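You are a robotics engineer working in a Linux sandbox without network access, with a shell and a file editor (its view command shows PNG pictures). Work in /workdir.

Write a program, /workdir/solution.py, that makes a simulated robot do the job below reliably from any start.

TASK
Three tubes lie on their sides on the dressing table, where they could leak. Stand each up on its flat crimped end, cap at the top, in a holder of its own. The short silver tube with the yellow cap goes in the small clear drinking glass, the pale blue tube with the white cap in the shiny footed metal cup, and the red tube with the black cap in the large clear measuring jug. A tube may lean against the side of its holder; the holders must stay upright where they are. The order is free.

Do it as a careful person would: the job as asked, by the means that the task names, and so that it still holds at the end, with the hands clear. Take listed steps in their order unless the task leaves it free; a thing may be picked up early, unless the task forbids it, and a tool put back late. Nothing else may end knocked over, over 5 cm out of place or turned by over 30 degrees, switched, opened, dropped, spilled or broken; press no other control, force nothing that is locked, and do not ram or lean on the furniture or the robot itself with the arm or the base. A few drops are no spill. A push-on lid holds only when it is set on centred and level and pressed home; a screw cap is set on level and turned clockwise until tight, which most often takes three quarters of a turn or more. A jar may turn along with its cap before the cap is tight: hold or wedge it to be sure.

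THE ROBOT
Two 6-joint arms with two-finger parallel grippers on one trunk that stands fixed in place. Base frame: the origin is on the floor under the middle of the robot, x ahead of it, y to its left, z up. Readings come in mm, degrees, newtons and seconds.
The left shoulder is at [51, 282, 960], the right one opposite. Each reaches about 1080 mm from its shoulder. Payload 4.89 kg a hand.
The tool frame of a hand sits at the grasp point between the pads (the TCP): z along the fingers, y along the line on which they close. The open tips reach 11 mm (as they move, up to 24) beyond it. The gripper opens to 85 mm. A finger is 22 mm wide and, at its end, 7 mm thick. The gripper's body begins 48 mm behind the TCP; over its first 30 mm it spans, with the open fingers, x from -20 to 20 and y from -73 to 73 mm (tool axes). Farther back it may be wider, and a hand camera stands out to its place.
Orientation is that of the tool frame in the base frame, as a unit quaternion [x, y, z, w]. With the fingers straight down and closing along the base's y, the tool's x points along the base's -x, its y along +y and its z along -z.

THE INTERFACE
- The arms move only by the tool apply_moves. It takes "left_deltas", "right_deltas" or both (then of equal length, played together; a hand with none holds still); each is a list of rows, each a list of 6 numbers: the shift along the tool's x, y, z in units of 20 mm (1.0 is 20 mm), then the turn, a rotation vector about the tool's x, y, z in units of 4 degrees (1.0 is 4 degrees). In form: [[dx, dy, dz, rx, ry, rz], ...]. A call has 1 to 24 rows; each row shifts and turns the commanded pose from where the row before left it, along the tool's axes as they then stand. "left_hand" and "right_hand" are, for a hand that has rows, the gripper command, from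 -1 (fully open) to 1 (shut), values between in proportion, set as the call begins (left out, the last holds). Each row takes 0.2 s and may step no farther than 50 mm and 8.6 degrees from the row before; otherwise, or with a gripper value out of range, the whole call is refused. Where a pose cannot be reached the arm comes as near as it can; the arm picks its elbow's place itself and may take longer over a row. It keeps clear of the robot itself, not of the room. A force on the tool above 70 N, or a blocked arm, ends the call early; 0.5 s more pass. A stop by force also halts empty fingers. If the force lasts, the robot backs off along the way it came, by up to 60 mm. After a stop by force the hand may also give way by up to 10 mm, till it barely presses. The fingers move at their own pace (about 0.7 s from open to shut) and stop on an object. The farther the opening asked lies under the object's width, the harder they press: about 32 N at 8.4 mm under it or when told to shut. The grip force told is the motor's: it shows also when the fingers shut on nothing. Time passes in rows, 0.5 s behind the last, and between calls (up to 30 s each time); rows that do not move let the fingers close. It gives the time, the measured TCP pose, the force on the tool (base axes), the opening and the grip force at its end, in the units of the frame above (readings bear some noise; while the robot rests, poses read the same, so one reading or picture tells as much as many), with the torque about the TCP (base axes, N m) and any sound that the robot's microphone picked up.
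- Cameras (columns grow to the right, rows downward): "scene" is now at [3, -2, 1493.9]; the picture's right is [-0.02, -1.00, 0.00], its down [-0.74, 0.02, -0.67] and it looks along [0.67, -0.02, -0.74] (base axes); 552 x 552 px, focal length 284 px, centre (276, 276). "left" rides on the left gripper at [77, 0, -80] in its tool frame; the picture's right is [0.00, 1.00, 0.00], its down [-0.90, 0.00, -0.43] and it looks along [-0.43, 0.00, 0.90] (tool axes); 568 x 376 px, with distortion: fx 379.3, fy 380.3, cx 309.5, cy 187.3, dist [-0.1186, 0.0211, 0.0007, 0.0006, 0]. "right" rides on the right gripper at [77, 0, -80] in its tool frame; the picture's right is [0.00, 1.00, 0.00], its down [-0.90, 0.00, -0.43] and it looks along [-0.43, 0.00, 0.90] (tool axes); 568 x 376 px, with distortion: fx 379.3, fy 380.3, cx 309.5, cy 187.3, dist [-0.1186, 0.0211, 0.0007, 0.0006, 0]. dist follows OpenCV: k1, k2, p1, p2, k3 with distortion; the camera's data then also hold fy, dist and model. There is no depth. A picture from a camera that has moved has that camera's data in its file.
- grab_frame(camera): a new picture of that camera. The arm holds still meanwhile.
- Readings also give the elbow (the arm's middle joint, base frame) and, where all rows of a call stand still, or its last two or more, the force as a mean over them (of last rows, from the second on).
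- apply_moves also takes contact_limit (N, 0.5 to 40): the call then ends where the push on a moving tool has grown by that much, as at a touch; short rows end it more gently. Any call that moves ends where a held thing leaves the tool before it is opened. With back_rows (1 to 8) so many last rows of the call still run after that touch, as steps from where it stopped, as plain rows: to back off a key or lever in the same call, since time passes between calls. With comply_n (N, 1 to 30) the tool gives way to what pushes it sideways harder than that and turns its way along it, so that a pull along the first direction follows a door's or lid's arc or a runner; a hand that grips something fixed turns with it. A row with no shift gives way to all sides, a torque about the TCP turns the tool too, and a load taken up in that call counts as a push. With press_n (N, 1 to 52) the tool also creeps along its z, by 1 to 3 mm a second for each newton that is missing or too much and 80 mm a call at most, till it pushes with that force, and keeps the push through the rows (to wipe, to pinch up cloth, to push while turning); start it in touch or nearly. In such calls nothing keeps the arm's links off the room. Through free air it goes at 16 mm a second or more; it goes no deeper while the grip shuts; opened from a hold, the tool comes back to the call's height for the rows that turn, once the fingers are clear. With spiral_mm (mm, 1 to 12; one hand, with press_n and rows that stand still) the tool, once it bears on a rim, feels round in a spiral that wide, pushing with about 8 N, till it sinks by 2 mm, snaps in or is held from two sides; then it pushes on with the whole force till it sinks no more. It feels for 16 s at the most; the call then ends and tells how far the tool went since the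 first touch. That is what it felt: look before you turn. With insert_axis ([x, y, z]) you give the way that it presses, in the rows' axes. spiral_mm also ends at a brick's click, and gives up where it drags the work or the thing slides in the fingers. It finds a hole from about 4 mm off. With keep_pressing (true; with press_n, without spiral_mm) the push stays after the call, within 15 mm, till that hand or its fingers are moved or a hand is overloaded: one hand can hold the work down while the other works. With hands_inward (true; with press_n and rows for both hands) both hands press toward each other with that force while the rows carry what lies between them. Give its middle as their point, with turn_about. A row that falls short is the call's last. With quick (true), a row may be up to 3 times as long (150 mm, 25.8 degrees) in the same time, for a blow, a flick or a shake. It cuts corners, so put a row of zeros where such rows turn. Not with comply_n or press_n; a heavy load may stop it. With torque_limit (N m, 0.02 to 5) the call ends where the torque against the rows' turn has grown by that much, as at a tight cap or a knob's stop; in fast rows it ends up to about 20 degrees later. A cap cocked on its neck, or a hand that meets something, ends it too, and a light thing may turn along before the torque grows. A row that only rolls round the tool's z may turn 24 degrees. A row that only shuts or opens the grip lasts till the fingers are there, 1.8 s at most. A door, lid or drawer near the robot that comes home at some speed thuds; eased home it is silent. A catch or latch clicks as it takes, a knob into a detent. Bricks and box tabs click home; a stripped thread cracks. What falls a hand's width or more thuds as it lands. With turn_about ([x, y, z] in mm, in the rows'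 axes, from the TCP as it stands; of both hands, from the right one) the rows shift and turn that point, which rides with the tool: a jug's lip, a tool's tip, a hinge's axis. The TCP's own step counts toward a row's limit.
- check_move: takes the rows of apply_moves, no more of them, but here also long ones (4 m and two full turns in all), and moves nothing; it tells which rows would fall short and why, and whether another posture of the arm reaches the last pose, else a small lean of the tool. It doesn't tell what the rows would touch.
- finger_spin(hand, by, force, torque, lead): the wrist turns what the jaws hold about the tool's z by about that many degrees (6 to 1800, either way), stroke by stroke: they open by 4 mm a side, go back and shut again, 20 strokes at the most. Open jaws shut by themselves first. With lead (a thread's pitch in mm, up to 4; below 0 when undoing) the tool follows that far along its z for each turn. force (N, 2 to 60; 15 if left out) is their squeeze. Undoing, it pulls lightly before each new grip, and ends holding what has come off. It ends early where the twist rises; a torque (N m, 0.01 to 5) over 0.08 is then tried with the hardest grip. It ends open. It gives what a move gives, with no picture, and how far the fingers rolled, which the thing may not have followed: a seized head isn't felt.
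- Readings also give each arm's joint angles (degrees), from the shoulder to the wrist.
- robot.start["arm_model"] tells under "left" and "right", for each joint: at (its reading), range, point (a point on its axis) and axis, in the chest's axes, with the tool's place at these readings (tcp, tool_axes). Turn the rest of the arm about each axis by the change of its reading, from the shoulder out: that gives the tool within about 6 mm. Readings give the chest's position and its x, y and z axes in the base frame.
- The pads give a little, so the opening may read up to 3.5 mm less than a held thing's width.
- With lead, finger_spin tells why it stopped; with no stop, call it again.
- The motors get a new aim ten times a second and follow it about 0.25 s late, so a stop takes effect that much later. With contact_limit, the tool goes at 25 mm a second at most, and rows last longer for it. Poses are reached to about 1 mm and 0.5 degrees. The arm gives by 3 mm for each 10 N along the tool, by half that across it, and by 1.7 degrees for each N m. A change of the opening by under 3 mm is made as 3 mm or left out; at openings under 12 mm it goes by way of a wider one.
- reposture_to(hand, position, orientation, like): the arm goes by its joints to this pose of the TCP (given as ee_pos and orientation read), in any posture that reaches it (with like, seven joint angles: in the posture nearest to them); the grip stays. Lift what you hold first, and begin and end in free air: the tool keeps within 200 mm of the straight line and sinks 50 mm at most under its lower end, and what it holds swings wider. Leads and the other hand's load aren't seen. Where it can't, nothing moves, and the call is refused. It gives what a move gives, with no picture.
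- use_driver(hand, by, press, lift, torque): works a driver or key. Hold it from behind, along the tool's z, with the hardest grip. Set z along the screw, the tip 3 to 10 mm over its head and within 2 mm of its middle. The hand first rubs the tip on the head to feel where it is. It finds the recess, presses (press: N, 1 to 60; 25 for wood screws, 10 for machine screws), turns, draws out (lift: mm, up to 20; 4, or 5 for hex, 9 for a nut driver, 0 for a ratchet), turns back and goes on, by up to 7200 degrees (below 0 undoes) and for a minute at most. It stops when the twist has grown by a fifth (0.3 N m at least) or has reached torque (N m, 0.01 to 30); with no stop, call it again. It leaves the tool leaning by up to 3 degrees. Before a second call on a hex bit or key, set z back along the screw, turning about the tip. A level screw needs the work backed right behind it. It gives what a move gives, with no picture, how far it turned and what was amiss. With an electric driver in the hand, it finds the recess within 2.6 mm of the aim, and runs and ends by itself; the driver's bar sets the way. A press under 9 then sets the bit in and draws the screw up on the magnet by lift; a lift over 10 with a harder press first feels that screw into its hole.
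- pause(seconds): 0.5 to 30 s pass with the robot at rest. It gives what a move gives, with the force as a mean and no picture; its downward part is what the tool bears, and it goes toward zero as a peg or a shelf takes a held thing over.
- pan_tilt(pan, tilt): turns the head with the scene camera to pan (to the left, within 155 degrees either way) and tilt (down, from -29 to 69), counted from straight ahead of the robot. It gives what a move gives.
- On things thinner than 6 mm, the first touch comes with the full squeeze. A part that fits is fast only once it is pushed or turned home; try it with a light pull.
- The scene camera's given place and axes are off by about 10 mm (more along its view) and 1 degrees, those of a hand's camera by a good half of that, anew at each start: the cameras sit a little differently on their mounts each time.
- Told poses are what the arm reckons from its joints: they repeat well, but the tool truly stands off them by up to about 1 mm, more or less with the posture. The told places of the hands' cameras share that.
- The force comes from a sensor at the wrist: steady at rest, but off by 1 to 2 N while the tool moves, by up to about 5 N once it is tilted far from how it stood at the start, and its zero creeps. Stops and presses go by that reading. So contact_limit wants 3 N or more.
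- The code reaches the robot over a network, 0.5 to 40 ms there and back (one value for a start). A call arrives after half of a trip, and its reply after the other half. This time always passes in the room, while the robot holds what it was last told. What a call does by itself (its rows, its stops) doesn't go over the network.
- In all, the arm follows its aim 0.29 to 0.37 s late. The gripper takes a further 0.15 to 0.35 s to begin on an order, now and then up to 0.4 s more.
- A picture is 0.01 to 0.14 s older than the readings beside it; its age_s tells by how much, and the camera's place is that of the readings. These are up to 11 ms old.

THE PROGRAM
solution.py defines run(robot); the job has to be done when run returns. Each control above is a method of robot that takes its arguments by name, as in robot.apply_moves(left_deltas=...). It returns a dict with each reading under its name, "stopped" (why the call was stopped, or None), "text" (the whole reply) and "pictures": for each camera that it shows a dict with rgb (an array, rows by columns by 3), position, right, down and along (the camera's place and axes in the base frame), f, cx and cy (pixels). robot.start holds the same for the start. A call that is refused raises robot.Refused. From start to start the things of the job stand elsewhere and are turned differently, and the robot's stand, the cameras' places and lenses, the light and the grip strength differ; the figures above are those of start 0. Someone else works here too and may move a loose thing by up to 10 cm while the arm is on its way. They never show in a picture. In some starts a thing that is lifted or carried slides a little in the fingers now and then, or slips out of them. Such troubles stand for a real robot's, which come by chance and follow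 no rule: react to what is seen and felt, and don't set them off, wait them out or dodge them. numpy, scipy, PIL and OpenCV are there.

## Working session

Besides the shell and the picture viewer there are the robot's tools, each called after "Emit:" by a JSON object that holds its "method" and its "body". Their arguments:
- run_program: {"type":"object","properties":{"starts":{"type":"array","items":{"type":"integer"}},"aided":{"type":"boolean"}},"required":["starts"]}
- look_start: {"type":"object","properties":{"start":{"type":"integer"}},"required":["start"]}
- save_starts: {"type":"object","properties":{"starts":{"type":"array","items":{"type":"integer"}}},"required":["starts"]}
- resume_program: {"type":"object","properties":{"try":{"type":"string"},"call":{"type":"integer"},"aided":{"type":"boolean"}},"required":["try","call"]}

Start 0 reads:
clock: 0.0
left_ee_pos: [498.0, 257.4, 1121.0]
left_orientation: [0.0, 1.0, 0.0, 0.0]
left_force: [0.0, 0.0, 0.0]
left_moment: [0.0, 0.0, 0.0]
left_width: 85.0
left_grip_force: 0.2
left_joint angles: [3.7, -5.9, 0.0, 98.8, 92.9, 90.0, 3.7]
left_elbow: [16.0, 415.9, 1383.1]
right_ee_pos: [551.4, -239.2, 1142.7]
right_orientation: [0.0, 1.0, 0.0, 0.0]
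right_force: [0.0, 0.0, 0.0]
right_moment: [0.0, 0.0, 0.0]
right_width: 85.0
right_grip_force: 0.0
right_joint angles: [5.4, 1.9, 0.0, 88.1, 90.0, 90.0, 5.4]
right_elbow: [74.1, -412.0, 1385.0]
chest position: [-0.1, -0.0, 960.0]
chest axes: [[1.0, 0.0, 0.0], [0.0, 1.0, 0.0], [0.0, 0.0, 1.0]]
head pan, tilt: [-1.3, 47.8]
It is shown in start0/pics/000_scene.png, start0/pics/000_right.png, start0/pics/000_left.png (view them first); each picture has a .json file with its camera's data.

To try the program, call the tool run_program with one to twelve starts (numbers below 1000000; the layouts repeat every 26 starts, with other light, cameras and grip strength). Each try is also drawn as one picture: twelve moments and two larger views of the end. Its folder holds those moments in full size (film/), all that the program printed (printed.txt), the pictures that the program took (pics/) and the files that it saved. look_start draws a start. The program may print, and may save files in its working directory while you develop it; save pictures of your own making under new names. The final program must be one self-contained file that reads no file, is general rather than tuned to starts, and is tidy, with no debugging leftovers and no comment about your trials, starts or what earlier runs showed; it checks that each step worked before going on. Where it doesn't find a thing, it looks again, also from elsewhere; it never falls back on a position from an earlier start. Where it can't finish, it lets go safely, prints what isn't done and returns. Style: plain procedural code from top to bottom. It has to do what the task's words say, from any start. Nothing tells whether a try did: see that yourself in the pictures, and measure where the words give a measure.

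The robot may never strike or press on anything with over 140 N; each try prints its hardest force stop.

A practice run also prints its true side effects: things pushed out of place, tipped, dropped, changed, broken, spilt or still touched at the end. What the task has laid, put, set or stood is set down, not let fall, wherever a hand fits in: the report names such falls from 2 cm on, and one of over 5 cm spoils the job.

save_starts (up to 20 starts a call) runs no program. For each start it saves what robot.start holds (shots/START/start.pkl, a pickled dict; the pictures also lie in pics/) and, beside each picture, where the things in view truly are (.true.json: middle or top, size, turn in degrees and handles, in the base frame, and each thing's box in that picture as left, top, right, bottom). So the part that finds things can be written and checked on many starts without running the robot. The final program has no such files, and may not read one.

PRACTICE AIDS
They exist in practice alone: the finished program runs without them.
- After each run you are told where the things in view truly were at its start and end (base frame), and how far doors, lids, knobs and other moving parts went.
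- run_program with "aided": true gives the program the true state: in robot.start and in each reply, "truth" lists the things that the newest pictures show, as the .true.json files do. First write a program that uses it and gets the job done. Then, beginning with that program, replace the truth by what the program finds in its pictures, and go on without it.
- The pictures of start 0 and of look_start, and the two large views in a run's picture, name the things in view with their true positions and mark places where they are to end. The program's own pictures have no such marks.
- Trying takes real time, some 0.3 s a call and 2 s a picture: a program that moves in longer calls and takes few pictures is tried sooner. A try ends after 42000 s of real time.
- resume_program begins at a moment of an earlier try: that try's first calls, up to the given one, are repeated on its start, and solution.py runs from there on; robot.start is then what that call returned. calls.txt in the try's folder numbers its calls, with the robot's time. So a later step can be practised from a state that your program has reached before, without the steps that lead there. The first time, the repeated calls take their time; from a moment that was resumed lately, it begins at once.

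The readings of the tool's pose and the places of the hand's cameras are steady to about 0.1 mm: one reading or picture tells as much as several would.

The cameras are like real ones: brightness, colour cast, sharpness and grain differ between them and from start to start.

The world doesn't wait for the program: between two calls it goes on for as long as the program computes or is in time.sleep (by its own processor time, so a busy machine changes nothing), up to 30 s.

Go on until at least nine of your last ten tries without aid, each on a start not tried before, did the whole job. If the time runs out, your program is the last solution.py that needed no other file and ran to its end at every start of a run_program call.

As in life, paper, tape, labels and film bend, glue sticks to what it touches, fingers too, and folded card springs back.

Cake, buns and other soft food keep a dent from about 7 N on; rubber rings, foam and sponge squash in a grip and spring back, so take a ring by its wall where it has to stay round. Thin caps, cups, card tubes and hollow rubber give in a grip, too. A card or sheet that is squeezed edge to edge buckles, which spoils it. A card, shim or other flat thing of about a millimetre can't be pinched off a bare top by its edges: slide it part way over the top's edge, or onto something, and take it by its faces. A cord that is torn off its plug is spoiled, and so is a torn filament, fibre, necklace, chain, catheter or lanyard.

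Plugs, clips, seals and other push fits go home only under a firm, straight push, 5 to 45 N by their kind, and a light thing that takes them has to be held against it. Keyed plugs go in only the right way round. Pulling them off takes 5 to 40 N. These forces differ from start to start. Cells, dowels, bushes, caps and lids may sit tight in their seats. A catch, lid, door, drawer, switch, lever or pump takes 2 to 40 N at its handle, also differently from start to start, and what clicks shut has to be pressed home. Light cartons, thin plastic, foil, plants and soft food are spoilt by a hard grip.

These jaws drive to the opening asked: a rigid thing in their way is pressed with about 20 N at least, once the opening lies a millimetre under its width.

```bash
cd /workdir; ls -laR . | head -50; cat start0/pics/*.json; nproc; free -g; python3 -c "import cv2, scipy, numpy; print(cv2.__version__, scipy.__version__, numpy.__version__)"; pip list 2>/dev/null
```

```text
.:
total 16
drwxr-xr-x  4 agent agent 4096 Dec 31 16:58 .
drwxr-xr-x 22 root  root  4096 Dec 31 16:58 ..
drwxr-xr-x  2 agent agent 4096 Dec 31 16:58 pics
drwxr-xr-x  3 agent agent 4096 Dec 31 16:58 start0

./pics:
total 8
drwxr-xr-x 2 agent agent 4096 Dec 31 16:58 .
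drwxr-xr-x 4 agent agent 4096 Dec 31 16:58 ..

./start0:
total 12
drwxr-xr-x 3 agent agent 4096 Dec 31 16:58 .
drwxr-xr-x 4 agent agent 4096 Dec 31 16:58 ..
drwxr-xr-x 2 agent agent 4096 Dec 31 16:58 pics

./start0/pics:
total 968
drwxr-xr-x 2 agent agent   4096 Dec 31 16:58 .
drwxr-xr-x 3 agent agent   4096 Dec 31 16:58 ..
-rw-r--r-- 1 agent agent    271 Jan  1  1970 000_left.json
-rw-r--r-- 1 agent agent 221594 Jan  1  1970 000_left.png
-rw-r--r-- 1 agent agent    269 Jan  1  1970 000_right.json
-rw-r--r-- 1 agent agent 287078 Jan  1  1970 000_right.png
-rw-r--r-- 1 agent agent    193 Jan  1  1970 000_scene.json
-rw-r--r-- 1 agent agent 451414 Jan  1  1970 000_scene.png
{"position": [421.9, 257.5, 1201.3], "right": [0.0002, 1.0, 0.0002], "down": [0.9032, -0.0002, 0.4292], "along": [0.4292, 0.0001, -0.9032], "f": 379.3, "cx": 309.5, "cy": 187.3, "fy": 380.3, "dist": [-0.1186, 0.0211, 0.0007, 0.0006, 0], "model": "radial", "age_s": 0.079}{"position": [474.8, -239.4, 1222.3], "right": [0.0005, 1.0, 0.0003], "down": [0.9033, -0.0005, 0.4291], "along": [0.4291, 0.0, -0.9033], "f": 379.3, "cx": 309.5, "cy": 187.3, "fy": 380.3, "dist": [-0.1186, 0.0211, 0.0007, 0.0006, 0], "model": "radial", "age_s": 0.096}{"position": [3.0, -2.0, 1493.9], "right": [-0.023, -0.9997, 0.0], "down": [-0.7409, 0.0171, -0.6714], "along": [0.6713, -0.0155, -0.7411], "f": 283.6, "cx": 276.0, "cy": 276.0, "age_s": 0.098}2
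               total        used        free      shared  buff/cache   available
Mem:               3           0           3           0           0           3
Swap:              0           0           0
4.12.0 1.16.1 2.3.5
```

View /workdir/start0/pics/000_scene.png

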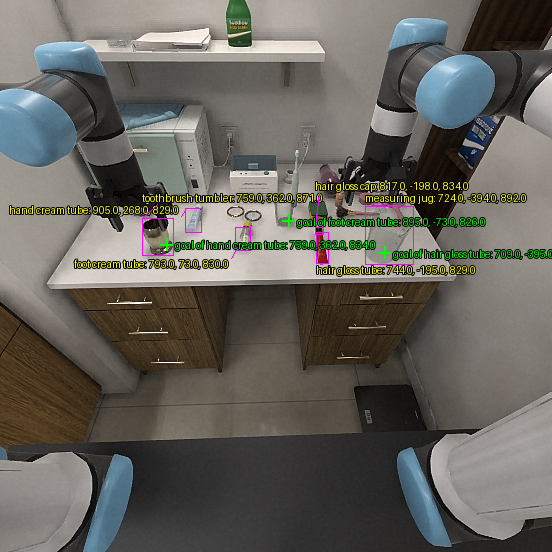

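View /workdir/start0/pics/000_right.png

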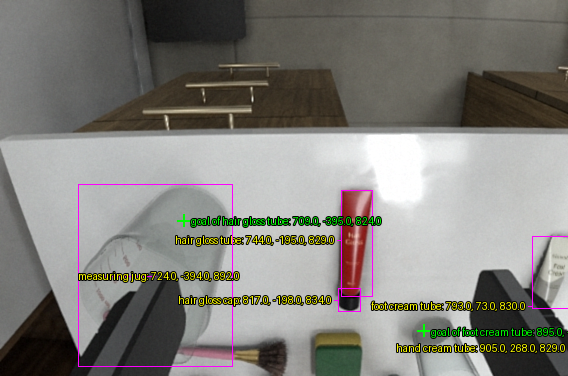

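View /workdir/start0/pics/000_left.png

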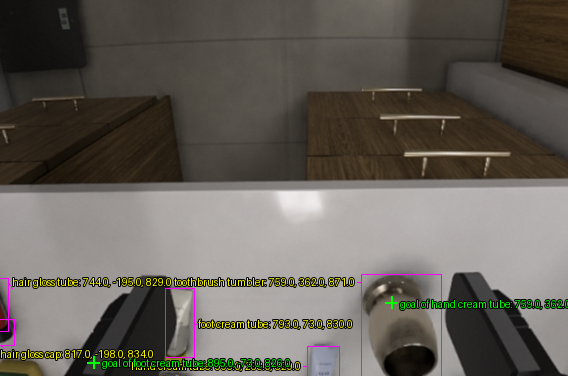

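Emit:
{"method": "save_starts", "body": {"starts": [0,1,2,3,4,5,6,7,8,9,10,11,12,13,14,15,16,17,18,19]}}

```text
shots/0: start.pkl, pics/000_scene.true.json, pics/000_right.true.json, pics/000_left.true.json
shots/1: start.pkl, pics/000_scene.true.json, pics/000_right.true.json, pics/000_left.true.json
shots/2: start.pkl, pics/000_scene.true.json, pics/000_right.true.json, pics/000_left.true.json
shots/3: start.pkl, pics/000_scene.true.json, pics/000_right.true.json, pics/000_left.true.json
shots/4: start.pkl, pics/000_scene.true.json, pics/000_right.true.json, pics/000_left.true.json
shots/5: start.pkl, pics/000_scene.true.json, pics/000_right.true.json, pics/000_left.true.json
shots/6: start.pkl, pics/000_scene.true.json, pics/000_right.true.json, pics/000_left.true.json
shots/7: start.pkl, pics/000_scene.true.json, pics/000_right.true.json, pics/000_left.true.json
shots/8: start.pkl, pics/000_scene.true.json, pics/000_right.true.json, pics/000_left.true.json
shots/9: start.pkl, pics/000_scene.true.json, pics/000_right.true.json, pics/000_left.true.json
shots/10: start.pkl, pics/000_scene.true.json, pics/000_right.true.json, pics/000_left.true.json
shots/11: start.pkl, pics/000_scene.true.json, pics/000_right.true.json, pics/000_left.true.json
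shots/12: start.pkl, pics/000_scene.true.json, pics/000_right.true.json, pics/000_left.true.json
shots/13: start.pkl, pics/000_scene.true.json, pics/000_right.true.json, pics/000_left.true.json
shots/14: start.pkl, pics/000_scene.true.json, pics/000_right.true.json, pics/000_left.true.json
shots/15: start.pkl, pics/000_scene.true.json, pics/000_right.true.json, pics/000_left.true.json
shots/16: start.pkl, pics/000_scene.true.json, pics/000_right.true.json, pics/000_left.true.json
shots/17: start.pkl, pics/000_scene.true.json, pics/000_right.true.json, pics/000_left.true.json
shots/18: start.pkl, pics/000_scene.true.json, pics/000_right.true.json, pics/000_left.true.json
shots/19: start.pkl, pics/000_scene.true.json, pics/000_right.true.json, pics/000_left.true.json
```

```bash
cd /workdir; ls shots/0 shots/0/pics; cat shots/0/pics/000_scene.true.json; echo; python3 -c "
import pickle
s=pickle.load(open('shots/0/start.pkl','rb'))
for k,v in s.items():
    if k=='pictures':
        for c,p in v.items(): print(c,{a:(b if a!='rgb' else b.shape) for a,b in p.items()})
    else: print(k,repr(v))
"
```

```text
shots/0:
pics
start.pkl

shots/0/pics:
000_left.json
000_left.png
000_left.true.json
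000_right.json
000_right.png
000_right.true.json
000_scene.json
000_scene.png
000_scene.true.json
{"time_s": 0.0, "things": [{"name": "foot cream tube", "centre": [793.0, 73.0, 830.0], "size": [43.0, 30.0, 114.0], "yaw": 81.0, "tilt": 84, "foot_top_z": [809.0, 852.0], "box": [235, 227, 250, 250]}, {"name": "rinse cup", "top": [895.0, -73.0, 826.0], "size": [40.0, 40.0], "yaw": -108.0}, {"name": "hand cream tube", "centre": [905.0, 268.0, 829.0], "size": [38.0, 27.0, 130.0], "yaw": -99.0, "tilt": 84, "foot_top_z": [807.0, 852.0], "box": [185, 208, 201, 232]}, {"name": "tumbler", "top": [759.0, 362.0, 834.0], "size": [40.0, 40.0], "yaw": -9.0}, {"name": "hair gloss tube", "centre": [744.0, -195.0, 829.0], "size": [36.0, 25.0, 152.0], "yaw": 88.0, "tilt": 86, "foot_top_z": [810.0, 847.0], "box": [316, 232, 328, 263]}, {"name": "jug", "top": [709.0, -395.0, 824.0], "size": [72.0, 72.0], "yaw": 6.0}, {"name": "measuring jug", "centre": [724.0, -394.0, 892.0], "size": [173.0, 120.0, 145.0], "yaw": 6.0, "tilt": 0, "foot_top_z": [820.0, 965.0], "handles": [[804.0, -386.0, 900.0]], "box": [365, 206, 413, 264]}, {"name": "toothbrush tumbler", "centre": [759.0, 362.0, 871.0], "size": [78.0, 78.0, 102.0], "yaw": -9.0, "tilt": 0, "foot_top_z": [820.0, 922.0], "box": [142, 218, 173, 255]}, {"name": "hair gloss cap", "centre": [817.0, -198.0, 834.0], "size": [28.0, 28.0, 20.0], "yaw": 88.0, "tilt": 86, "foot_top_z": [820.0, 849.0], "box": [315, 227, 323, 234]}]}
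stopped None
text 'clock: 0.0\nleft_ee_pos: [498.0, 257.4, 1121.0]\nleft_orientation: [0.0, 1.0, 0.0, 0.0]\nleft_force: [0.0, 0.0, 0.0]\nleft_moment: [0.0, 0.0, 0.0]\nleft_width: 85.0\nleft_grip_force: 0.2\nleft_joint angles: [3.7, -5.9, 0.0, 98.8, 92.9, 90.0, 3.7]\nleft_elbow: [16.0, 415.9, 1383.1]\nright_ee_pos: [551.4, -239.2, 1142.7]\nright_orientation: [0.0, 1.0, 0.0, 0.0]\nright_force: [0.0, 0.0, 0.0]\nright_moment: [0.0, 0.0, 0.0]\nright_width: 85.0\nright_grip_force: 0.0\nright_joint angles: [5.4, 1.9, 0.0, 88.1, 90.0, 90.0, 5.4]\nright_elbow: [74.1, -412.0, 1385.0]\nchest position: [-0.1, -0.0, 960.0]\nchest axes: [[1.0, 0.0, 0.0], [0.0, 1.0, 0.0], [0.0, 0.0, 1.0]]\nhead pan, tilt: [-1.3, 47.8]'
clock 0.0
left_ee_pos [498.0, 257.4, 1121.0]
left_orientation [0.0, 1.0, 0.0, 0.0]
left_force [0.0, 0.0, 0.0]
left_moment [0.0, 0.0, 0.0]
left_width 85.0
left_grip_force 0.2
left_joint angles [3.7, -5.9, 0.0, 98.8, 92.9, 90.0, 3.7]
left_elbow [16.0, 415.9, 1383.1]
right_ee_pos [551.4, -239.2, 1142.7]
right_orientation [0.0, 1.0, 0.0, 0.0]
right_force [0.0, 0.0, 0.0]
right_moment [0.0, 0.0, 0.0]
right_width 85.0
right_grip_force 0.0
right_joint angles [5.4, 1.9, 0.0, 88.1, 90.0, 90.0, 5.4]
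right_elbow [74.1, -412.0, 1385.0]
chest position [-0.1, -0.0, 960.0]
chest axes [[1.0, 0.0, 0.0], [0.0, 1.0, 0.0], [0.0, 0.0, 1.0]]
head pan, tilt [-1.3, 47.8]
scene {'position': array([   3. ,   -2. , 1493.9]), 'right': array([-0.023 , -0.9997,  0.    ]), 'down': array([-0.7409,  0.0171, -0.6714]), 'along': array([ 0.6713, -0.0155, -0.7411]), 'f': 283.6, 'cx': 276.0, 'cy': 276.0, 'age_s': 0.098, 'rgb': (552, 552, 3)}
right {'position': array([ 474.8, -239.4, 1222.3]), 'right': array([5.e-04, 1.e+00, 3.e-04]), 'down': array([ 9.033e-01, -5.000e-04,  4.291e-01]), 'along': array([ 0.4291,  0.    , -0.9033]), 'f': 379.3, 'cx': 309.5, 'cy': 187.3, 'fy': 380.3, 'dist': array([-0.1186,  0.0211,  0.0007,  0.0006,  0.    ]), 'model': 'radial', 'age_s': 0.096, 'rgb': (376, 568, 3)}
left {'position': array([ 421.9,  257.5, 1201.3]), 'right': array([2.e-04, 1.e+00, 2.e-04]), 'down': array([ 9.032e-01, -2.000e-04,  4.292e-01]), 'along': array([ 4.292e-01,  1.000e-04, -9.032e-01]), 'f': 379.3, 'cx': 309.5, 'cy': 187.3, 'fy': 380.3, 'dist': array([-0.1186,  0.0211,  0.0007,  0.0006,  0.    ]), 'model': 'radial', 'age_s': 0.079, 'rgb': (376, 568, 3)}
arm_model {'left': {'at': [3.68, -5.94, 0.0, 98.83, 92.9, 89.98, 3.7], 'range': [[-170.0, 170.0], [-95.0, 112.0], [0.0, 0.0], [2.0, 164.0], [-66.0, 273.0], [-170.0, 170.0], [-175.0, 175.0]], 'point': [[60.0, 420.0, 0.0], [51.1, 282.3, 0.0], [51.1, 282.3, 0.0], [15.7, 415.8, 422.7], [406.4, 390.7, 402.9], [398.2, 264.0, 402.9], [498.0, 257.5, 303.0]], 'axis': [[0.0, 0.0, -1.0], [0.0642, 0.9979, 0.0], [0.0, 0.0, 0.0], [0.0642, 0.9979, 0.0], [-0.0642, -0.9979, 0.0], [0.9979, -0.0642, 0.0001], [-0.0001, 0.0004, 1.0]], 'slides': [False, False, False, False, False, False, False], 'tcp': [498.0, 257.4, 160.9], 'tool_axes': [[-1.0, -0.0003, -0.0001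], [-0.0003, 1.0, -0.0004], [0.0001, -0.0004, -1.0]]}, 'right': {'at': [5.36, 1.93, 0.0, 88.08, 90.0, 89.99, 5.35], 'range': [[-170.0, 170.0], [-95.0, 112.0], [0.0, 0.0], [2.0, 164.0], [-66.0, 273.0], [-170.0, 170.0], [-175.0, 175.0]], 'point': [[60.0, -420.0, 0.0], [47.1, -282.6, 0.0], [47.1, -282.6, 0.0], [73.6, -411.7, 424.8], [463.9, -375.1, 424.7], [452.0, -248.6, 424.7], [551.5, -239.3, 324.7]], 'axis': [[0.0, 0.0, 1.0], [-0.0934, 0.9956, 0.0], [0.0, 0.0, 0.0], [-0.0934, 0.9956, 0.0], [0.0934, -0.9956, 0.0], [-0.9956, -0.0934, 0.0002], [-0.0002, 0.0002, -1.0]], 'slides': [False, False, False, False, False, False, False], 'tcp': [551.5, -239.3, 182.6], 'tool_axes': [[-1.0, -0.0001, 0.0002], [-0.0001, 1.0, 0.0002], [-0.0002, 0.0002, -1.0]]}}
```

Emit:
{"method": "save_starts", "body": {"starts": [20,21,22,23,24,25,26,27,28,29,30,31,32,33,34,35,36,37,38,39]}}

```text
shots/20: start.pkl, pics/000_scene.true.json, pics/000_right.true.json, pics/000_left.true.json
shots/21: start.pkl, pics/000_scene.true.json, pics/000_right.true.json, pics/000_left.true.json
shots/22: start.pkl, pics/000_scene.true.json, pics/000_right.true.json, pics/000_left.true.json
shots/23: start.pkl, pics/000_scene.true.json, pics/000_right.true.json, pics/000_left.true.json
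shots/24: start.pkl, pics/000_scene.true.json, pics/000_right.true.json, pics/000_left.true.json
shots/25: start.pkl, pics/000_scene.true.json, pics/000_right.true.json, pics/000_left.true.json
shots/26: start.pkl, pics/000_scene.true.json, pics/000_right.true.json, pics/000_left.true.json
shots/27: start.pkl, pics/000_scene.true.json, pics/000_right.true.json, pics/000_left.true.json
shots/28: start.pkl, pics/000_scene.true.json, pics/000_right.true.json, pics/000_left.true.json
shots/29: start.pkl, pics/000_scene.true.json, pics/000_right.true.json, pics/000_left.true.json
shots/30: start.pkl, pics/000_scene.true.json, pics/000_right.true.json, pics/000_left.true.json
shots/31: start.pkl, pics/000_scene.true.json, pics/000_right.true.json, pics/000_left.true.json
shots/32: start.pkl, pics/000_scene.true.json, pics/000_right.true.json, pics/000_left.true.json
shots/33: start.pkl, pics/000_scene.true.json, pics/000_right.true.json, pics/000_left.true.json
shots/34: start.pkl, pics/000_scene.true.json, pics/000_right.true.json, pics/000_left.true.json
shots/35: start.pkl, pics/000_scene.true.json, pics/000_right.true.json, pics/000_left.true.json
shots/36: start.pkl, pics/000_scene.true.json, pics/000_right.true.json, pics/000_left.true.json
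shots/37: start.pkl, pics/000_scene.true.json, pics/000_right.true.json, pics/000_left.true.json
shots/38: start.pkl, pics/000_scene.true.json, pics/000_right.true.json, pics/000_left.true.json
shots/39: start.pkl, pics/000_scene.true.json, pics/000_right.true.json, pics/000_left.true.json
```

```bash
cd /workdir; cat > tab.py <<'E'
import json,pickle
for i in range(40):
    t={x['name']:x for x in json.load(open(f'shots/{i}/pics/000_scene.true.json'))['things']}
    s=pickle.load(open(f'shots/{i}/start.pkl','rb'))
    print(i, s['left_ee_pos'], s['right_ee_pos'], s['head pan, tilt'], s['chest position'], s['pictures']['scene']['f'], s['pictures']['left']['f'])
    for n,x in t.items():
        print('    ',n, x.get('centre',x.get('top')), x['size'], x['yaw'], x.get('tilt'), x.get('foot_top_z'), x.get('handles',''))
E
python3 tab.py | head -150
```

```text
0 [498.0, 257.4, 1121.0] [551.4, -239.2, 1142.7] [-1.3, 47.8] [-0.1, -0.0, 960.0] 283.6 379.3
     foot cream tube [793.0, 73.0, 830.0] [43.0, 30.0, 114.0] 81.0 84 [809.0, 852.0] 
     rinse cup [895.0, -73.0, 826.0] [40.0, 40.0] -108.0 None None 
     hand cream tube [905.0, 268.0, 829.0] [38.0, 27.0, 130.0] -99.0 84 [807.0, 852.0] 
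     tumbler [759.0, 362.0, 834.0] [40.0, 40.0] -9.0 None None 
     hair gloss tube [744.0, -195.0, 829.0] [36.0, 25.0, 152.0] 88.0 86 [810.0, 847.0] 
     jug [709.0, -395.0, 824.0] [72.0, 72.0] 6.0 None None 
     measuring jug [724.0, -394.0, 892.0] [173.0, 120.0, 145.0] 6.0 0 [820.0, 965.0] [[804.0, -386.0, 900.0]]
     toothbrush tumbler [759.0, 362.0, 871.0] [78.0, 78.0, 102.0] -9.0 0 [820.0, 922.0] 
     hair gloss cap [817.0, -198.0, 834.0] [28.0, 28.0, 20.0] 88.0 86 [820.0, 849.0] 
1 [531.7, 352.8, 1133.0] [523.2, -201.0, 1147.6] [1.5, 42.4] [-0.0, -0.1, 960.0] 229.6 379.3
     foot cream tube [777.0, 206.0, 830.0] [43.0, 30.0, 114.0] 22.0 83 [805.0, 855.0] 
     rinse cup [828.0, -145.0, 826.0] [40.0, 40.0] -4.0 None None 
     hand cream tube [707.0, 361.0, 829.0] [38.0, 27.0, 130.0] 44.0 84 [807.0, 852.0] 
     tumbler [653.0, 205.0, 834.0] [40.0, 40.0] 82.0 None None 
     hair gloss tube [704.0, 91.0, 829.0] [36.0, 25.0, 152.0] -169.0 85 [808.0, 849.0] 
     jug [714.0, -356.0, 824.0] [72.0, 72.0] 41.0 None None 
     hand cream cap [664.0, 406.0, 836.0] [30.0, 30.0, 20.0] 44.0 84 [818.0, 854.0] 
     toothbrush tumbler [653.0, 205.0, 871.0] [78.0, 78.0, 102.0] 82.0 0 [820.0, 922.0] 
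     measuring jug [725.0, -346.0, 892.0] [173.0, 120.0, 145.0] 41.0 0 [820.0, 965.0] [[786.0, -294.0, 900.0]]
     foot cream cap [755.0, 256.0, 837.0] [32.0, 32.0, 20.0] 22.0 83 [818.0, 856.0] 
     hair gloss cap [689.0, 164.0, 835.0] [28.0, 28.0, 20.0] -169.0 85 [818.0, 851.0] 
     rinsing glass [828.0, -145.0, 868.0] [74.0, 72.0, 95.0] -4.0 0 [820.0, 915.0] 
2 [507.9, 237.7, 1134.6] [576.2, -283.7, 1054.1] [-8.8, 36.3] [-0.1, -0.0, 960.1] 258.8 379.3
     foot cream tube [685.0, 154.0, 830.0] [43.0, 30.0, 114.0] 64.0 84 [809.0, 852.0] 
     rinse cup [778.0, -172.0, 826.0] [40.0, 40.0] -105.0 None None 
     hand cream tube [900.0, 312.0, 829.0] [38.0, 27.0, 130.0] 156.0 84 [807.0, 852.0] 
     tumbler [763.0, 319.0, 834.0] [40.0, 40.0] 172.0 None None 
     hair gloss tube [794.0, -240.0, 829.0] [36.0, 25.0, 152.0] -59.0 85 [808.0, 849.0] 
     jug [750.0, -542.0, 824.0] [72.0, 72.0] -178.0 None None 
     rinsing glass [778.0, -172.0, 868.0] [74.0, 72.0, 95.0] -105.0 0 [820.0, 915.0] 
     foot cream cap [636.0, 177.0, 837.0] [32.0, 32.0, 20.0] 64.0 84 [820.0, 854.0] 
     measuring jug [735.0, -543.0, 892.0] [173.0, 120.0, 145.0] -178.0 0 [820.0, 965.0] [[655.0, -546.0, 900.0]]
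     hair gloss cap [857.0, -203.0, 835.0] [28.0, 28.0, 20.0] -59.0 85 [818.0, 851.0] 
     toothbrush tumbler [763.0, 319.0, 871.0] [78.0, 78.0, 102.0] 172.0 0 [820.0, 922.0] Traceback (most recent call last):
  File "/workdir/tab.py", line 7, in <module>
    print('    ',n, x.get('centre',x.get('top')), x['size'], x['yaw'], x.get('tilt'), x.get('foot_top_z'), x.get('handles',''))
                                                  ~^^^^^^^^
KeyError: 'size'
```

```bash
cd /workdir; mkdir -p v; python3 -c "
import cv2,numpy as np
for k in range(3):
    ims=[]
    for i in range(k*9,k*9+9):
        im=cv2.imread(f'shots/{i}/pics/000_scene.png')[100:340,30:530]
        im=cv2.resize(im,None,fx=1.3,fy=1.3,interpolation=cv2.INTER_CUBIC)
        cv2.putText(im,str(i),(5,20),0,0.7,(0,255,255),2)
        ims.append(im)
    cv2.imwrite(f'v/m{k}.png',np.vstack([np.hstack(ims[j*3:j*3+3]) for j in range(3)]))
"
```

```text
(no output)
```

View /workdir/v/m0.png

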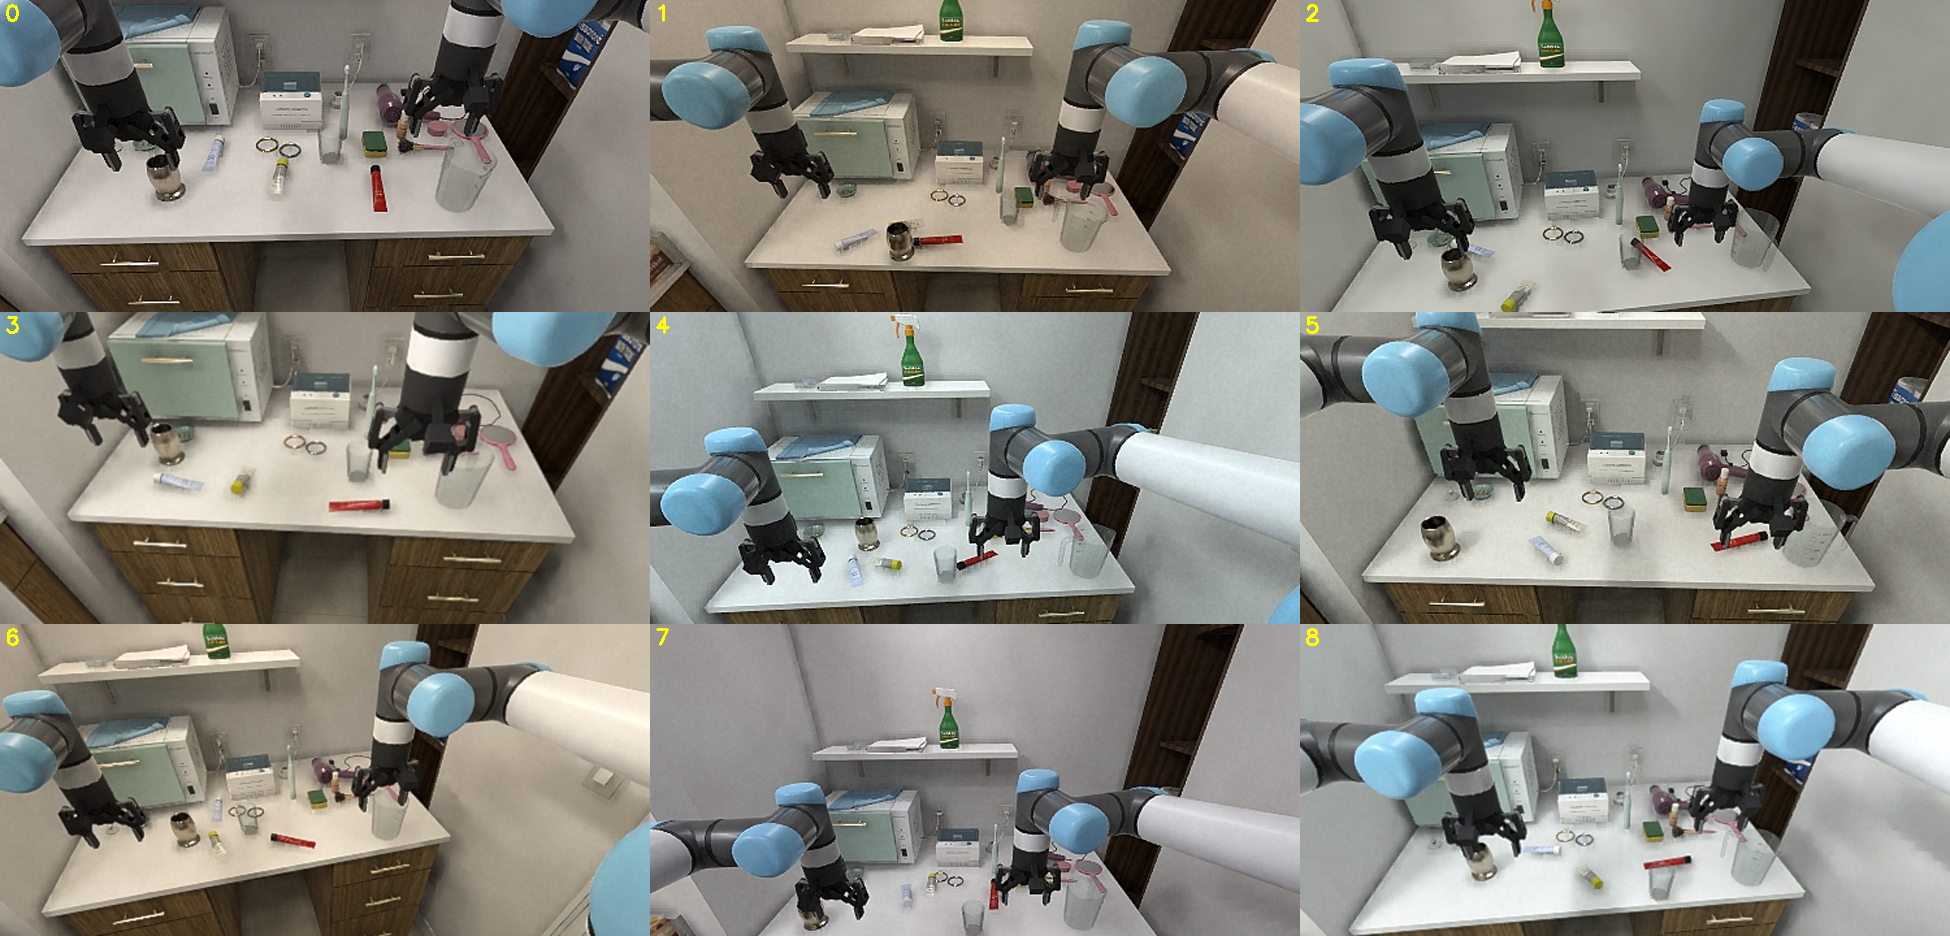

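```bash
cd /workdir; cat > tab.py <<'E'
import json,pickle,glob
import numpy as np
def truth(i):
    t={}
    for c in ['scene','left','right']:
        for x in json.load(open(f'shots/{i}/pics/000_{c}.true.json'))['things']:
            t.setdefault(x['name'],x)
    return t
if __name__=='__main__':
  names=set()
  for i in range(40):
    t=truth(i); names|=set(t)
    s=pickle.load(open(f'shots/{i}/start.pkl','rb'))
    def g(n):
        x=t.get(n)
        if not x: return '-'.center(17)
        c=x.get('centre',x.get('top'))
        return '%4d %4d %3d %4d'%(c[0],c[1],c[2],x['yaw'])
    print('%2d'%i,' | '.join(g(n) for n in ['foot cream tube','rinse cup','hand cream tube','tumbler','hair gloss tube','jug']), s['pictures']['scene']['f'], s['pictures']['left']['f'], s['pictures']['left']['rgb'].shape[0], s['pictures']['scene']['position'][2])
  print(names)
  for i in range(40):
    for n,x in truth(i).items():
        if 'size' not in x: print(i,x); break
E
python3 tab.py | cut -c1-220 | head -50
```

```text
 0  793   73 830   81 |  895  -73 826 -108 |  905  268 829  -99 |  759  362 834   -9 |  744 -195 829   88 |  709 -395 824    6 283.6 379.3 376 1493.9
 1  777  206 830   22 |  828 -145 826   -4 |  707  361 829   44 |  653  205 834   82 |  704   91 829 -169 |  714 -356 824   41 229.6 379.3 376 1502.5
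 2  685  154 830   64 |  778 -172 826 -105 |  900  312 829  156 |  763  319 834  172 |  794 -240 829  -59 |  750 -542 824 -178 258.8 379.3 376 1513.0
 3  816  289 830  -98 |  855  -35 826  -35 |  784  464 829   -7 |  907  532 834   35 |  720  -35 829    3 |  777 -295 824  -31 281.8 379.3 376 1492.2
 4  864  235 830  -25 |  793   21 826  -19 |  820  320 829  108 |  983  306 834   30 |  864  -90 829   33 |  795 -440 824   97 246.8 379.3 376 1514.3
 5  868  176 830  -19 |  809   17 826   26 |  756  224 829  130 |  743  496 834 -146 |  797 -308 829 -165 |         -         286.5 379.3 376 1504.5
 6  850  141 830  -78 |  932   25 826   -6 | 1074  140 829  -94 |  922  242 834 -114 |  809 -121 829  153 |  783 -453 824   17 229.9 379.3 376 1503.3
 7  929  192 832   89 |  712   20 826   45 |  896  282 829  105 |  743  564 834   25 |  885  -59 829   85 |  754 -341 824  -37 216.4 379.3 376 1524.9
 8  736  -13 830  117 |  640 -220 826  131 |  882  149 829  164 |  791  320 834   25 |  767 -271 829 -178 |  686 -519 824   43 237.6 379.3 376 1508.0
 9  841  105 830 -161 |  706   85 826 -166 |  717  314 829   -8 |  715  506 834   47 |  771 -100 829  -85 |  752 -361 824  -44 257.0 379.3 376 1519.8
10  923  213 830 -169 |  853   23 826  -48 |  846  281 829  -39 |  964  287 834 -173 |  863 -207 829 -177 |  789 -359 824   30 283.5 379.3 376 1493.7
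11  768   -8 830   75 |  666  -89 826  -70 |  754   92 829  -97 |  751  439 834  -54 |  634 -371 829  168 |  700 -550 824  130 241.4 379.3 376 1515.1
12  938  251 830  -45 |  954 -102 826  -21 |  771  372 829  -51 |         -         |  793 -130 829  113 |  826 -417 824   75 218.3 379.3 376 1496.5
13  709  -46 830  116 |  914 -109 826 -146 |  764   64 829  120 |  806  526 834 -157 |  832 -314 829  -95 |  734 -510 824   67 254.5 379.3 376 1511.2
14  892   93 830   90 |  781   99 826  -28 |  829  175 829  105 |  748  445 834   51 |  743  -16 829   30 |  795 -381 824  -11 236.1 379.3 376 1506.8
15  990  108 830  -41 |  872 -120 826  -25 |  821  217 829 -120 |  890  561 834   57 |  816 -227 829  -50 |  860 -533 824  105 206.9 379.3 376 1497.0
16  899   20 830  -42 |  876 -170 826  101 |  768  234 829   -7 |  796  374 834   85 |  835 -200 829 -135 |  806 -501 824    8 257.7 379.3 376 1502.7
17  927  114 830  105 |  880 -236 826   97 |  930  291 829   70 |  802   95 834  -58 |  857  -12 829  142 |  821 -535 824  -52 266.2 379.3 376 1498.7
18  967  173 830  107 |  737   15 826   25 |  730  264 829  161 |  794  405 834  -84 |  817 -178 829 -121 |  767 -334 824 -131 232.4 379.3 376 1511.4
19  830  157 830   -1 |  789  -46 826 -143 |  836  264 829   97 |  685  304 834  167 |  685 -152 829   20 |  751 -514 824  -93 208.9 379.3 376 1484.9
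20  811  113 830   95 |  816  -58 826   55 |  914  277 829  -95 |  796  389 834   67 |  765 -280 829 -177 |  788 -418 824   73 260.2 379.3 376 1490.4
21  744  136 830   28 |  809  -51 826  -26 |  887  259 829  -65 |  903  160 834   89 |  788 -194 829 -119 |  853 -354 824  -91 272.5 379.3 376 1521.1
22  832  196 830  142 |  761  -21 826 -120 | 1015  208 829   93 |  944  370 834 -172 |  774  -94 829  -61 |  719 -258 824 -116 254.9 379.3 376 1511.7
23  699  224 830    6 |  845  128 826   14 |  950  232 832 -123 |  769  507 834 -178 |  761  -24 829  -78 |  828 -149 824   67 212.7 379.3 376 1514.5
24  775  -40 830  152 |  633 -265 826   96 |  663  244 829  -10 |  822  246 834 -151 |  697 -123 829 -131 |  706 -467 824 -175 274.1 379.3 376 1488.6
25  802   48 830  -88 |  798  -69 826   87 |  844  283 829  -65 |  753  481 834  133 |  692 -202 829  -99 |  775 -427 824    9 276.3 379.3 376 1504.6
26  793   73 830   81 |  895  -73 826 -108 |  905  268 829  -99 |  759  362 834   -9 |  744 -195 829   88 |  709 -395 824    6 248.8 379.3 376 1494.3
27  777  206 830   22 |  828 -145 826   -4 |  707  361 829   44 |         -         |  704   91 829 -169 |  714 -356 824   41 219.0 379.3 376 1516.2
28  685  154 830   64 |  778 -172 826 -105 |  900  312 829  156 |  763  319 834  172 |  794 -240 829  -59 |  750 -542 824 -178 241.7 379.3 376 1499.7
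29  816  289 830  -98 |  855  -35 826  -35 |  784  464 829   -7 |  907  532 834   35 |  720  -35 829    3 |  777 -295 824  -31 226.2 379.3 376 1516.8
30  864  235 830  -25 |  793   21 826  -19 |  820  320 829  108 |  983  306 834   30 |  864  -90 829   33 |  795 -440 824   97 263.5 379.3 376 1493.8
31  868  176 830  -19 |  809   17 826   26 |  756  224 829  130 |  743  496 834 -146 |  797 -308 829 -165 |  756 -471 824  -96 228.5 379.3 376 1488.1
32  850  141 830  -78 |  932   25 826   -6 | 1074  140 829  -94 |  922  242 834 -114 |  809 -121 829  153 |  783 -453 824   17 230.9 379.3 376 1520.4
33  929  192 832   89 |  712   20 826   45 |  896  282 829  105 |  743  564 834   25 |  885  -59 829   85 |  754 -341 824  -37 279.0 379.3 376 1497.9
34  736  -13 830  117 |  640 -220 826  131 |  882  149 829  164 |  791  320 834   25 |  767 -271 829 -178 |  686 -519 824   43 263.3 379.3 376 1521.4
35  841  105 830 -161 |  706   85 826 -166 |  717  314 829   -8 |  715  506 834   47 |  771 -100 829  -85 |  752 -361 824  -44 235.1 379.3 376 1525.4
36  923  213 830 -169 |  853   23 826  -48 |  846  281 829  -39 |         -         |  863 -207 829 -177 |  789 -359 824   30 210.4 379.3 376 1527.9
37  768   -8 830   75 |  666  -89 826  -70 |  754   92 829  -97 |  751  439 834  -54 |  634 -371 829  168 |         -         210.6 379.3 376 1491.2
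38  938  251 830  -45 |  954 -102 826  -21 |  771  372 829  -51 |  947  529 834   39 |  793 -130 829  113 |  826 -417 824   75 285.4 379.3 376 1502.4
39  709  -46 830  116 |  914 -109 826 -146 |  764   64 829  120 |  806  526 834 -157 |  832 -314 829  -95 |  734 -510 824   67 259.1 379.3 376 1495.4
{'hair gloss cap', 'hand cream cap', 'measuring jug', 'electric toothbrush', 'hand cream tube', 'top right table drawer', 'capsule dish', 'foot cream tube', 'hair gloss tube', 'rinsing glass', 'toothbrush tumbler', 'make
2 {'name': 'sponge', 'centre': [940.0, -260.0, 836.0], 'corners': [[985.0, -230.0, 823.0], [895.0, -230.0, 823.0], [895.0, -290.0, 823.0], [985.0, -290.0, 849.0]], 'top_z': 852.0, 'box': [288, 266, 306, 284]}
18 {'name': 'top left table drawer', 'centre': [860.0, 460.0, 692.0], 'handles': [[648.0, 460.0, 714.0]], 'moves': 'slides', 'axis': [-1.0, 0.0, 0.0], 'now': 0.0, 'shut_open': [0.0, 380.0], 'box': [117, 324, 221, 344]}
22 {'name': 'sponge', 'centre': [940.0, -210.0, 836.0], 'corners': [[985.0, -180.0, 823.0], [895.0, -180.0, 823.0], [895.0, -240.0, 823.0], [985.0, -240.0, 849.0]], 'top_z': 852.0, 'box': [290, 266, 307, 284]}
27 {'name': 'sponge', 'centre': [940.0, -210.0, 836.0], 'corners': [[985.0, -180.0, 823.0], [895.0, -180.0, 823.0], [895.0, -240.0, 823.0], [985.0, -240.0, 849.0]], 'top_z': 852.0, 'box': [309, 272, 324, 286]}
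28 {'name': 'sponge', 'centre': [940.0, -260.0, 836.0], 'corners': [[985.0, -230.0, 823.0], [895.0, -230.0, 823.0], [895.0, -290.0, 823.0], [985.0, -290.0, 849.0]], 'top_z': 852.0, 'box': [293, 228, 310, 245]}
36 {'name': 'sponge', 'centre': [990.0, -260.0, 836.0], 'corners': [[1035.0, -230.0, 823.0], [945.0, -230.0, 823.0], [945.0, -290.0, 823.0], [1035.0, -290.0, 849.0]], 'top_z': 852.0, 'box': [319, 302, 334, 317]}
37 {'name': 'sponge', 'centre': [940.0, -260.0, 836.0], 'corners': [[985.0, -230.0, 823.0], [895.0, -230.0, 823.0], [895.0, -290.0, 823.0], [985.0, -290.0, 849.0]], 'top_z': 852.0, 'box': [298, 209, 313, 225]}
```

Emit:
{"method": "look_start", "body": {"start": 1}}

```text
clock: 0.0
left_ee_pos: [531.7, 352.8, 1133.0]
left_orientation: [-0.001, 1.0, 0.001, 0.0]
left_force: [0.0, 0.0, 0.0]
left_moment: [0.0, 0.0, 0.0]
left_width: 85.1
left_grip_force: 0.1
left_joint angles: [-8.2, -4.7, 0.0, 96.0, 91.3, 90.1, -8.1]
left_elbow: [26.0, 407.9, 1384.1]
right_ee_pos: [523.2, -201.0, 1147.6]
right_orientation: [0.0, 1.0, 0.0, 0.0]
right_force: [0.0, 0.0, 0.0]
right_moment: [0.0, 0.0, 0.0]
right_width: 85.1
right_grip_force: 0.0
right_joint angles: [10.1, 0.4, 0.0, 89.0, 89.3, 90.0, 10.1]
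right_elbow: [61.2, -412.8, 1385.1]
chest position: [-0.0, -0.1, 960.0]
chest axes: [[1.0, 0.0, 0.0], [0.0, 1.0, 0.0], [0.0, 0.0, 1.0]]
head pan, tilt: [1.5, 42.4]
pictures: runs/003_start1/pics/000_scene.png, runs/003_start1/pics/000_right.png, runs/003_start1/pics/000_left.png
```

View /workdir/runs/003_start1/pics/000_scene.png

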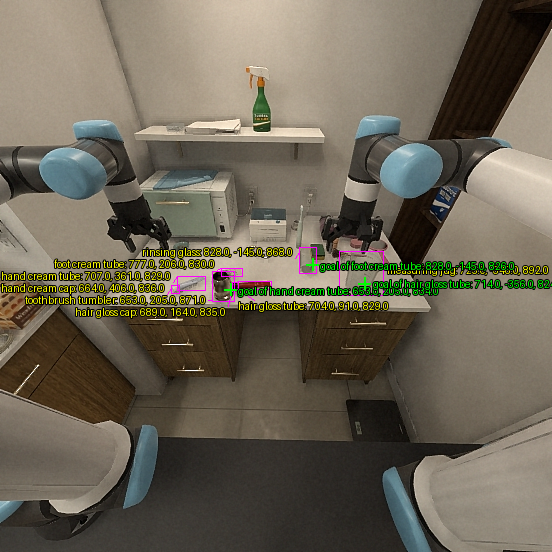

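```bash
cd /workdir; python3 -c "
from tab import *
seen={}
for i in range(40):
    for n,x in truth(i).items():
        if n not in seen: seen[n]=1; print(i,x)
import cv2
ims=[cv2.imread(f'shots/{i}/pics/000_{c}.png') for i,c in [(1,'left'),(1,'right'),(2,'left'),(2,'right'),(8,'right'),(11,'right'),(24,'left'),(24,'right'),(19,'left')]]
cv2.imwrite('v/h.png',np.vstack([np.hstack(ims[j*3:j*3+3]) for j in range(3)]))
"
```

```text
0 {'name': 'foot cream tube', 'centre': [793.0, 73.0, 830.0], 'size': [43.0, 30.0, 114.0], 'yaw': 81.0, 'tilt': 84, 'foot_top_z': [809.0, 852.0], 'box': [235, 227, 250, 250]}
0 {'name': 'rinse cup', 'top': [895.0, -73.0, 826.0], 'size': [40.0, 40.0], 'yaw': -108.0}
0 {'name': 'hand cream tube', 'centre': [905.0, 268.0, 829.0], 'size': [38.0, 27.0, 130.0], 'yaw': -99.0, 'tilt': 84, 'foot_top_z': [807.0, 852.0], 'box': [185, 208, 201, 232]}
0 {'name': 'tumbler', 'top': [759.0, 362.0, 834.0], 'size': [40.0, 40.0], 'yaw': -9.0}
0 {'name': 'hair gloss tube', 'centre': [744.0, -195.0, 829.0], 'size': [36.0, 25.0, 152.0], 'yaw': 88.0, 'tilt': 86, 'foot_top_z': [810.0, 847.0], 'box': [316, 232, 328, 263]}
0 {'name': 'jug', 'top': [709.0, -395.0, 824.0], 'size': [72.0, 72.0], 'yaw': 6.0}
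0 {'name': 'measuring jug', 'centre': [724.0, -394.0, 892.0], 'size': [173.0, 120.0, 145.0], 'yaw': 6.0, 'tilt': 0, 'foot_top_z': [820.0, 965.0], 'handles': [[804.0, -386.0, 900.0]], 'box': [365, 206, 413, 264]}
0 {'name': 'toothbrush tumbler', 'centre': [759.0, 362.0, 871.0], 'size': [78.0, 78.0, 102.0], 'yaw': -9.0, 'tilt': 0, 'foot_top_z': [820.0, 922.0], 'box': [142, 218, 173, 255]}
0 {'name': 'hair gloss cap', 'centre': [817.0, -198.0, 834.0], 'size': [28.0, 28.0, 20.0], 'yaw': 88.0, 'tilt': 86, 'foot_top_z': [820.0, 849.0], 'box': [315, 227, 323, 234]}
1 {'name': 'hand cream cap', 'centre': [664.0, 406.0, 836.0], 'size': [30.0, 30.0, 20.0], 'yaw': 44.0, 'tilt': 84, 'foot_top_z': [818.0, 854.0], 'box': [171, 285, 179, 293]}
1 {'name': 'foot cream cap', 'centre': [755.0, 256.0, 837.0], 'size': [32.0, 32.0, 20.0], 'yaw': 22.0, 'tilt': 83, 'foot_top_z': [818.0, 856.0]}
1 {'name': 'rinsing glass', 'centre': [828.0, -145.0, 868.0], 'size': [74.0, 72.0, 95.0], 'yaw': -4.0, 'tilt': 0, 'foot_top_z': [820.0, 915.0], 'box': [299, 247, 316, 273]}
2 {'name': 'sponge', 'centre': [940.0, -260.0, 836.0], 'corners': [[985.0, -230.0, 823.0], [895.0, -230.0, 823.0], [895.0, -290.0, 823.0], [985.0, -290.0, 849.0]], 'top_z': 852.0, 'box': [288, 266, 306, 284]}
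2 {'name': 'makeup brush', 'centre': [930.0, -420.0, 836.0], 'size': [173.0, 31.0, 31.0], 'yaw': 90.0, 'tilt': 0, 'foot_top_z': [820.0, 851.0], 'box': [312, 273, 348, 280]}
18 {'name': 'top left table drawer', 'centre': [860.0, 460.0, 692.0], 'handles': [[648.0, 460.0, 714.0]], 'moves': 'slides', 'axis': [-1.0, 0.0, 0.0], 'now': 0.0, 'shut_open': [0.0, 380.0], 'box': [117, 324, 221, 344]}
18 {'name': 'vitamin capsule', 'centre': [1020.0, 465.0, 828.0], 'size': [18.0, 7.0, 7.0], 'yaw': -14.0, 'tilt': 27, 'foot_top_z': [823.0, 832.0]}
18 {'name': 'capsule dish', 'centre': [1020.0, 480.0, 829.0], 'size': [80.0, 78.0, 17.0], 'yaw': 0.0, 'tilt': 0, 'foot_top_z': [820.0, 837.0], 'box': [175, 260, 191, 271]}
22 {'name': 'foundation cap', 'centre': [1000.0, -305.0, 897.0], 'size': [22.0, 22.0, 26.0], 'yaw': -70.0, 'tilt': 0, 'foot_top_z': [884.0, 910.0]}
22 {'name': 'electric toothbrush', 'centre': [1000.0, -120.0, 935.0], 'size': [27.0, 27.0, 231.0], 'yaw': 0.0, 'tilt': 0, 'foot_top_z': [820.0, 1051.0], 'box': [274, 226, 280, 272]}
22 {'name': 'foundation bottle', 'centre': [1000.0, -305.0, 855.0], 'size': [32.0, 32.0, 71.0], 'yaw': -70.0, 'tilt': 0, 'foot_top_z': [820.0, 891.0], 'box': [312, 258, 320, 271]}
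37 {'name': 'top right table drawer', 'centre': [810.0, -450.0, 692.0], 'handles': [[598.0, -450.0, 714.0]], 'moves': 'slides', 'axis': [-1.0, 0.0, 0.0], 'now': 0.0, 'shut_open': [0.0, 380.0], 'box': [309, 262, 398, 286]}
```

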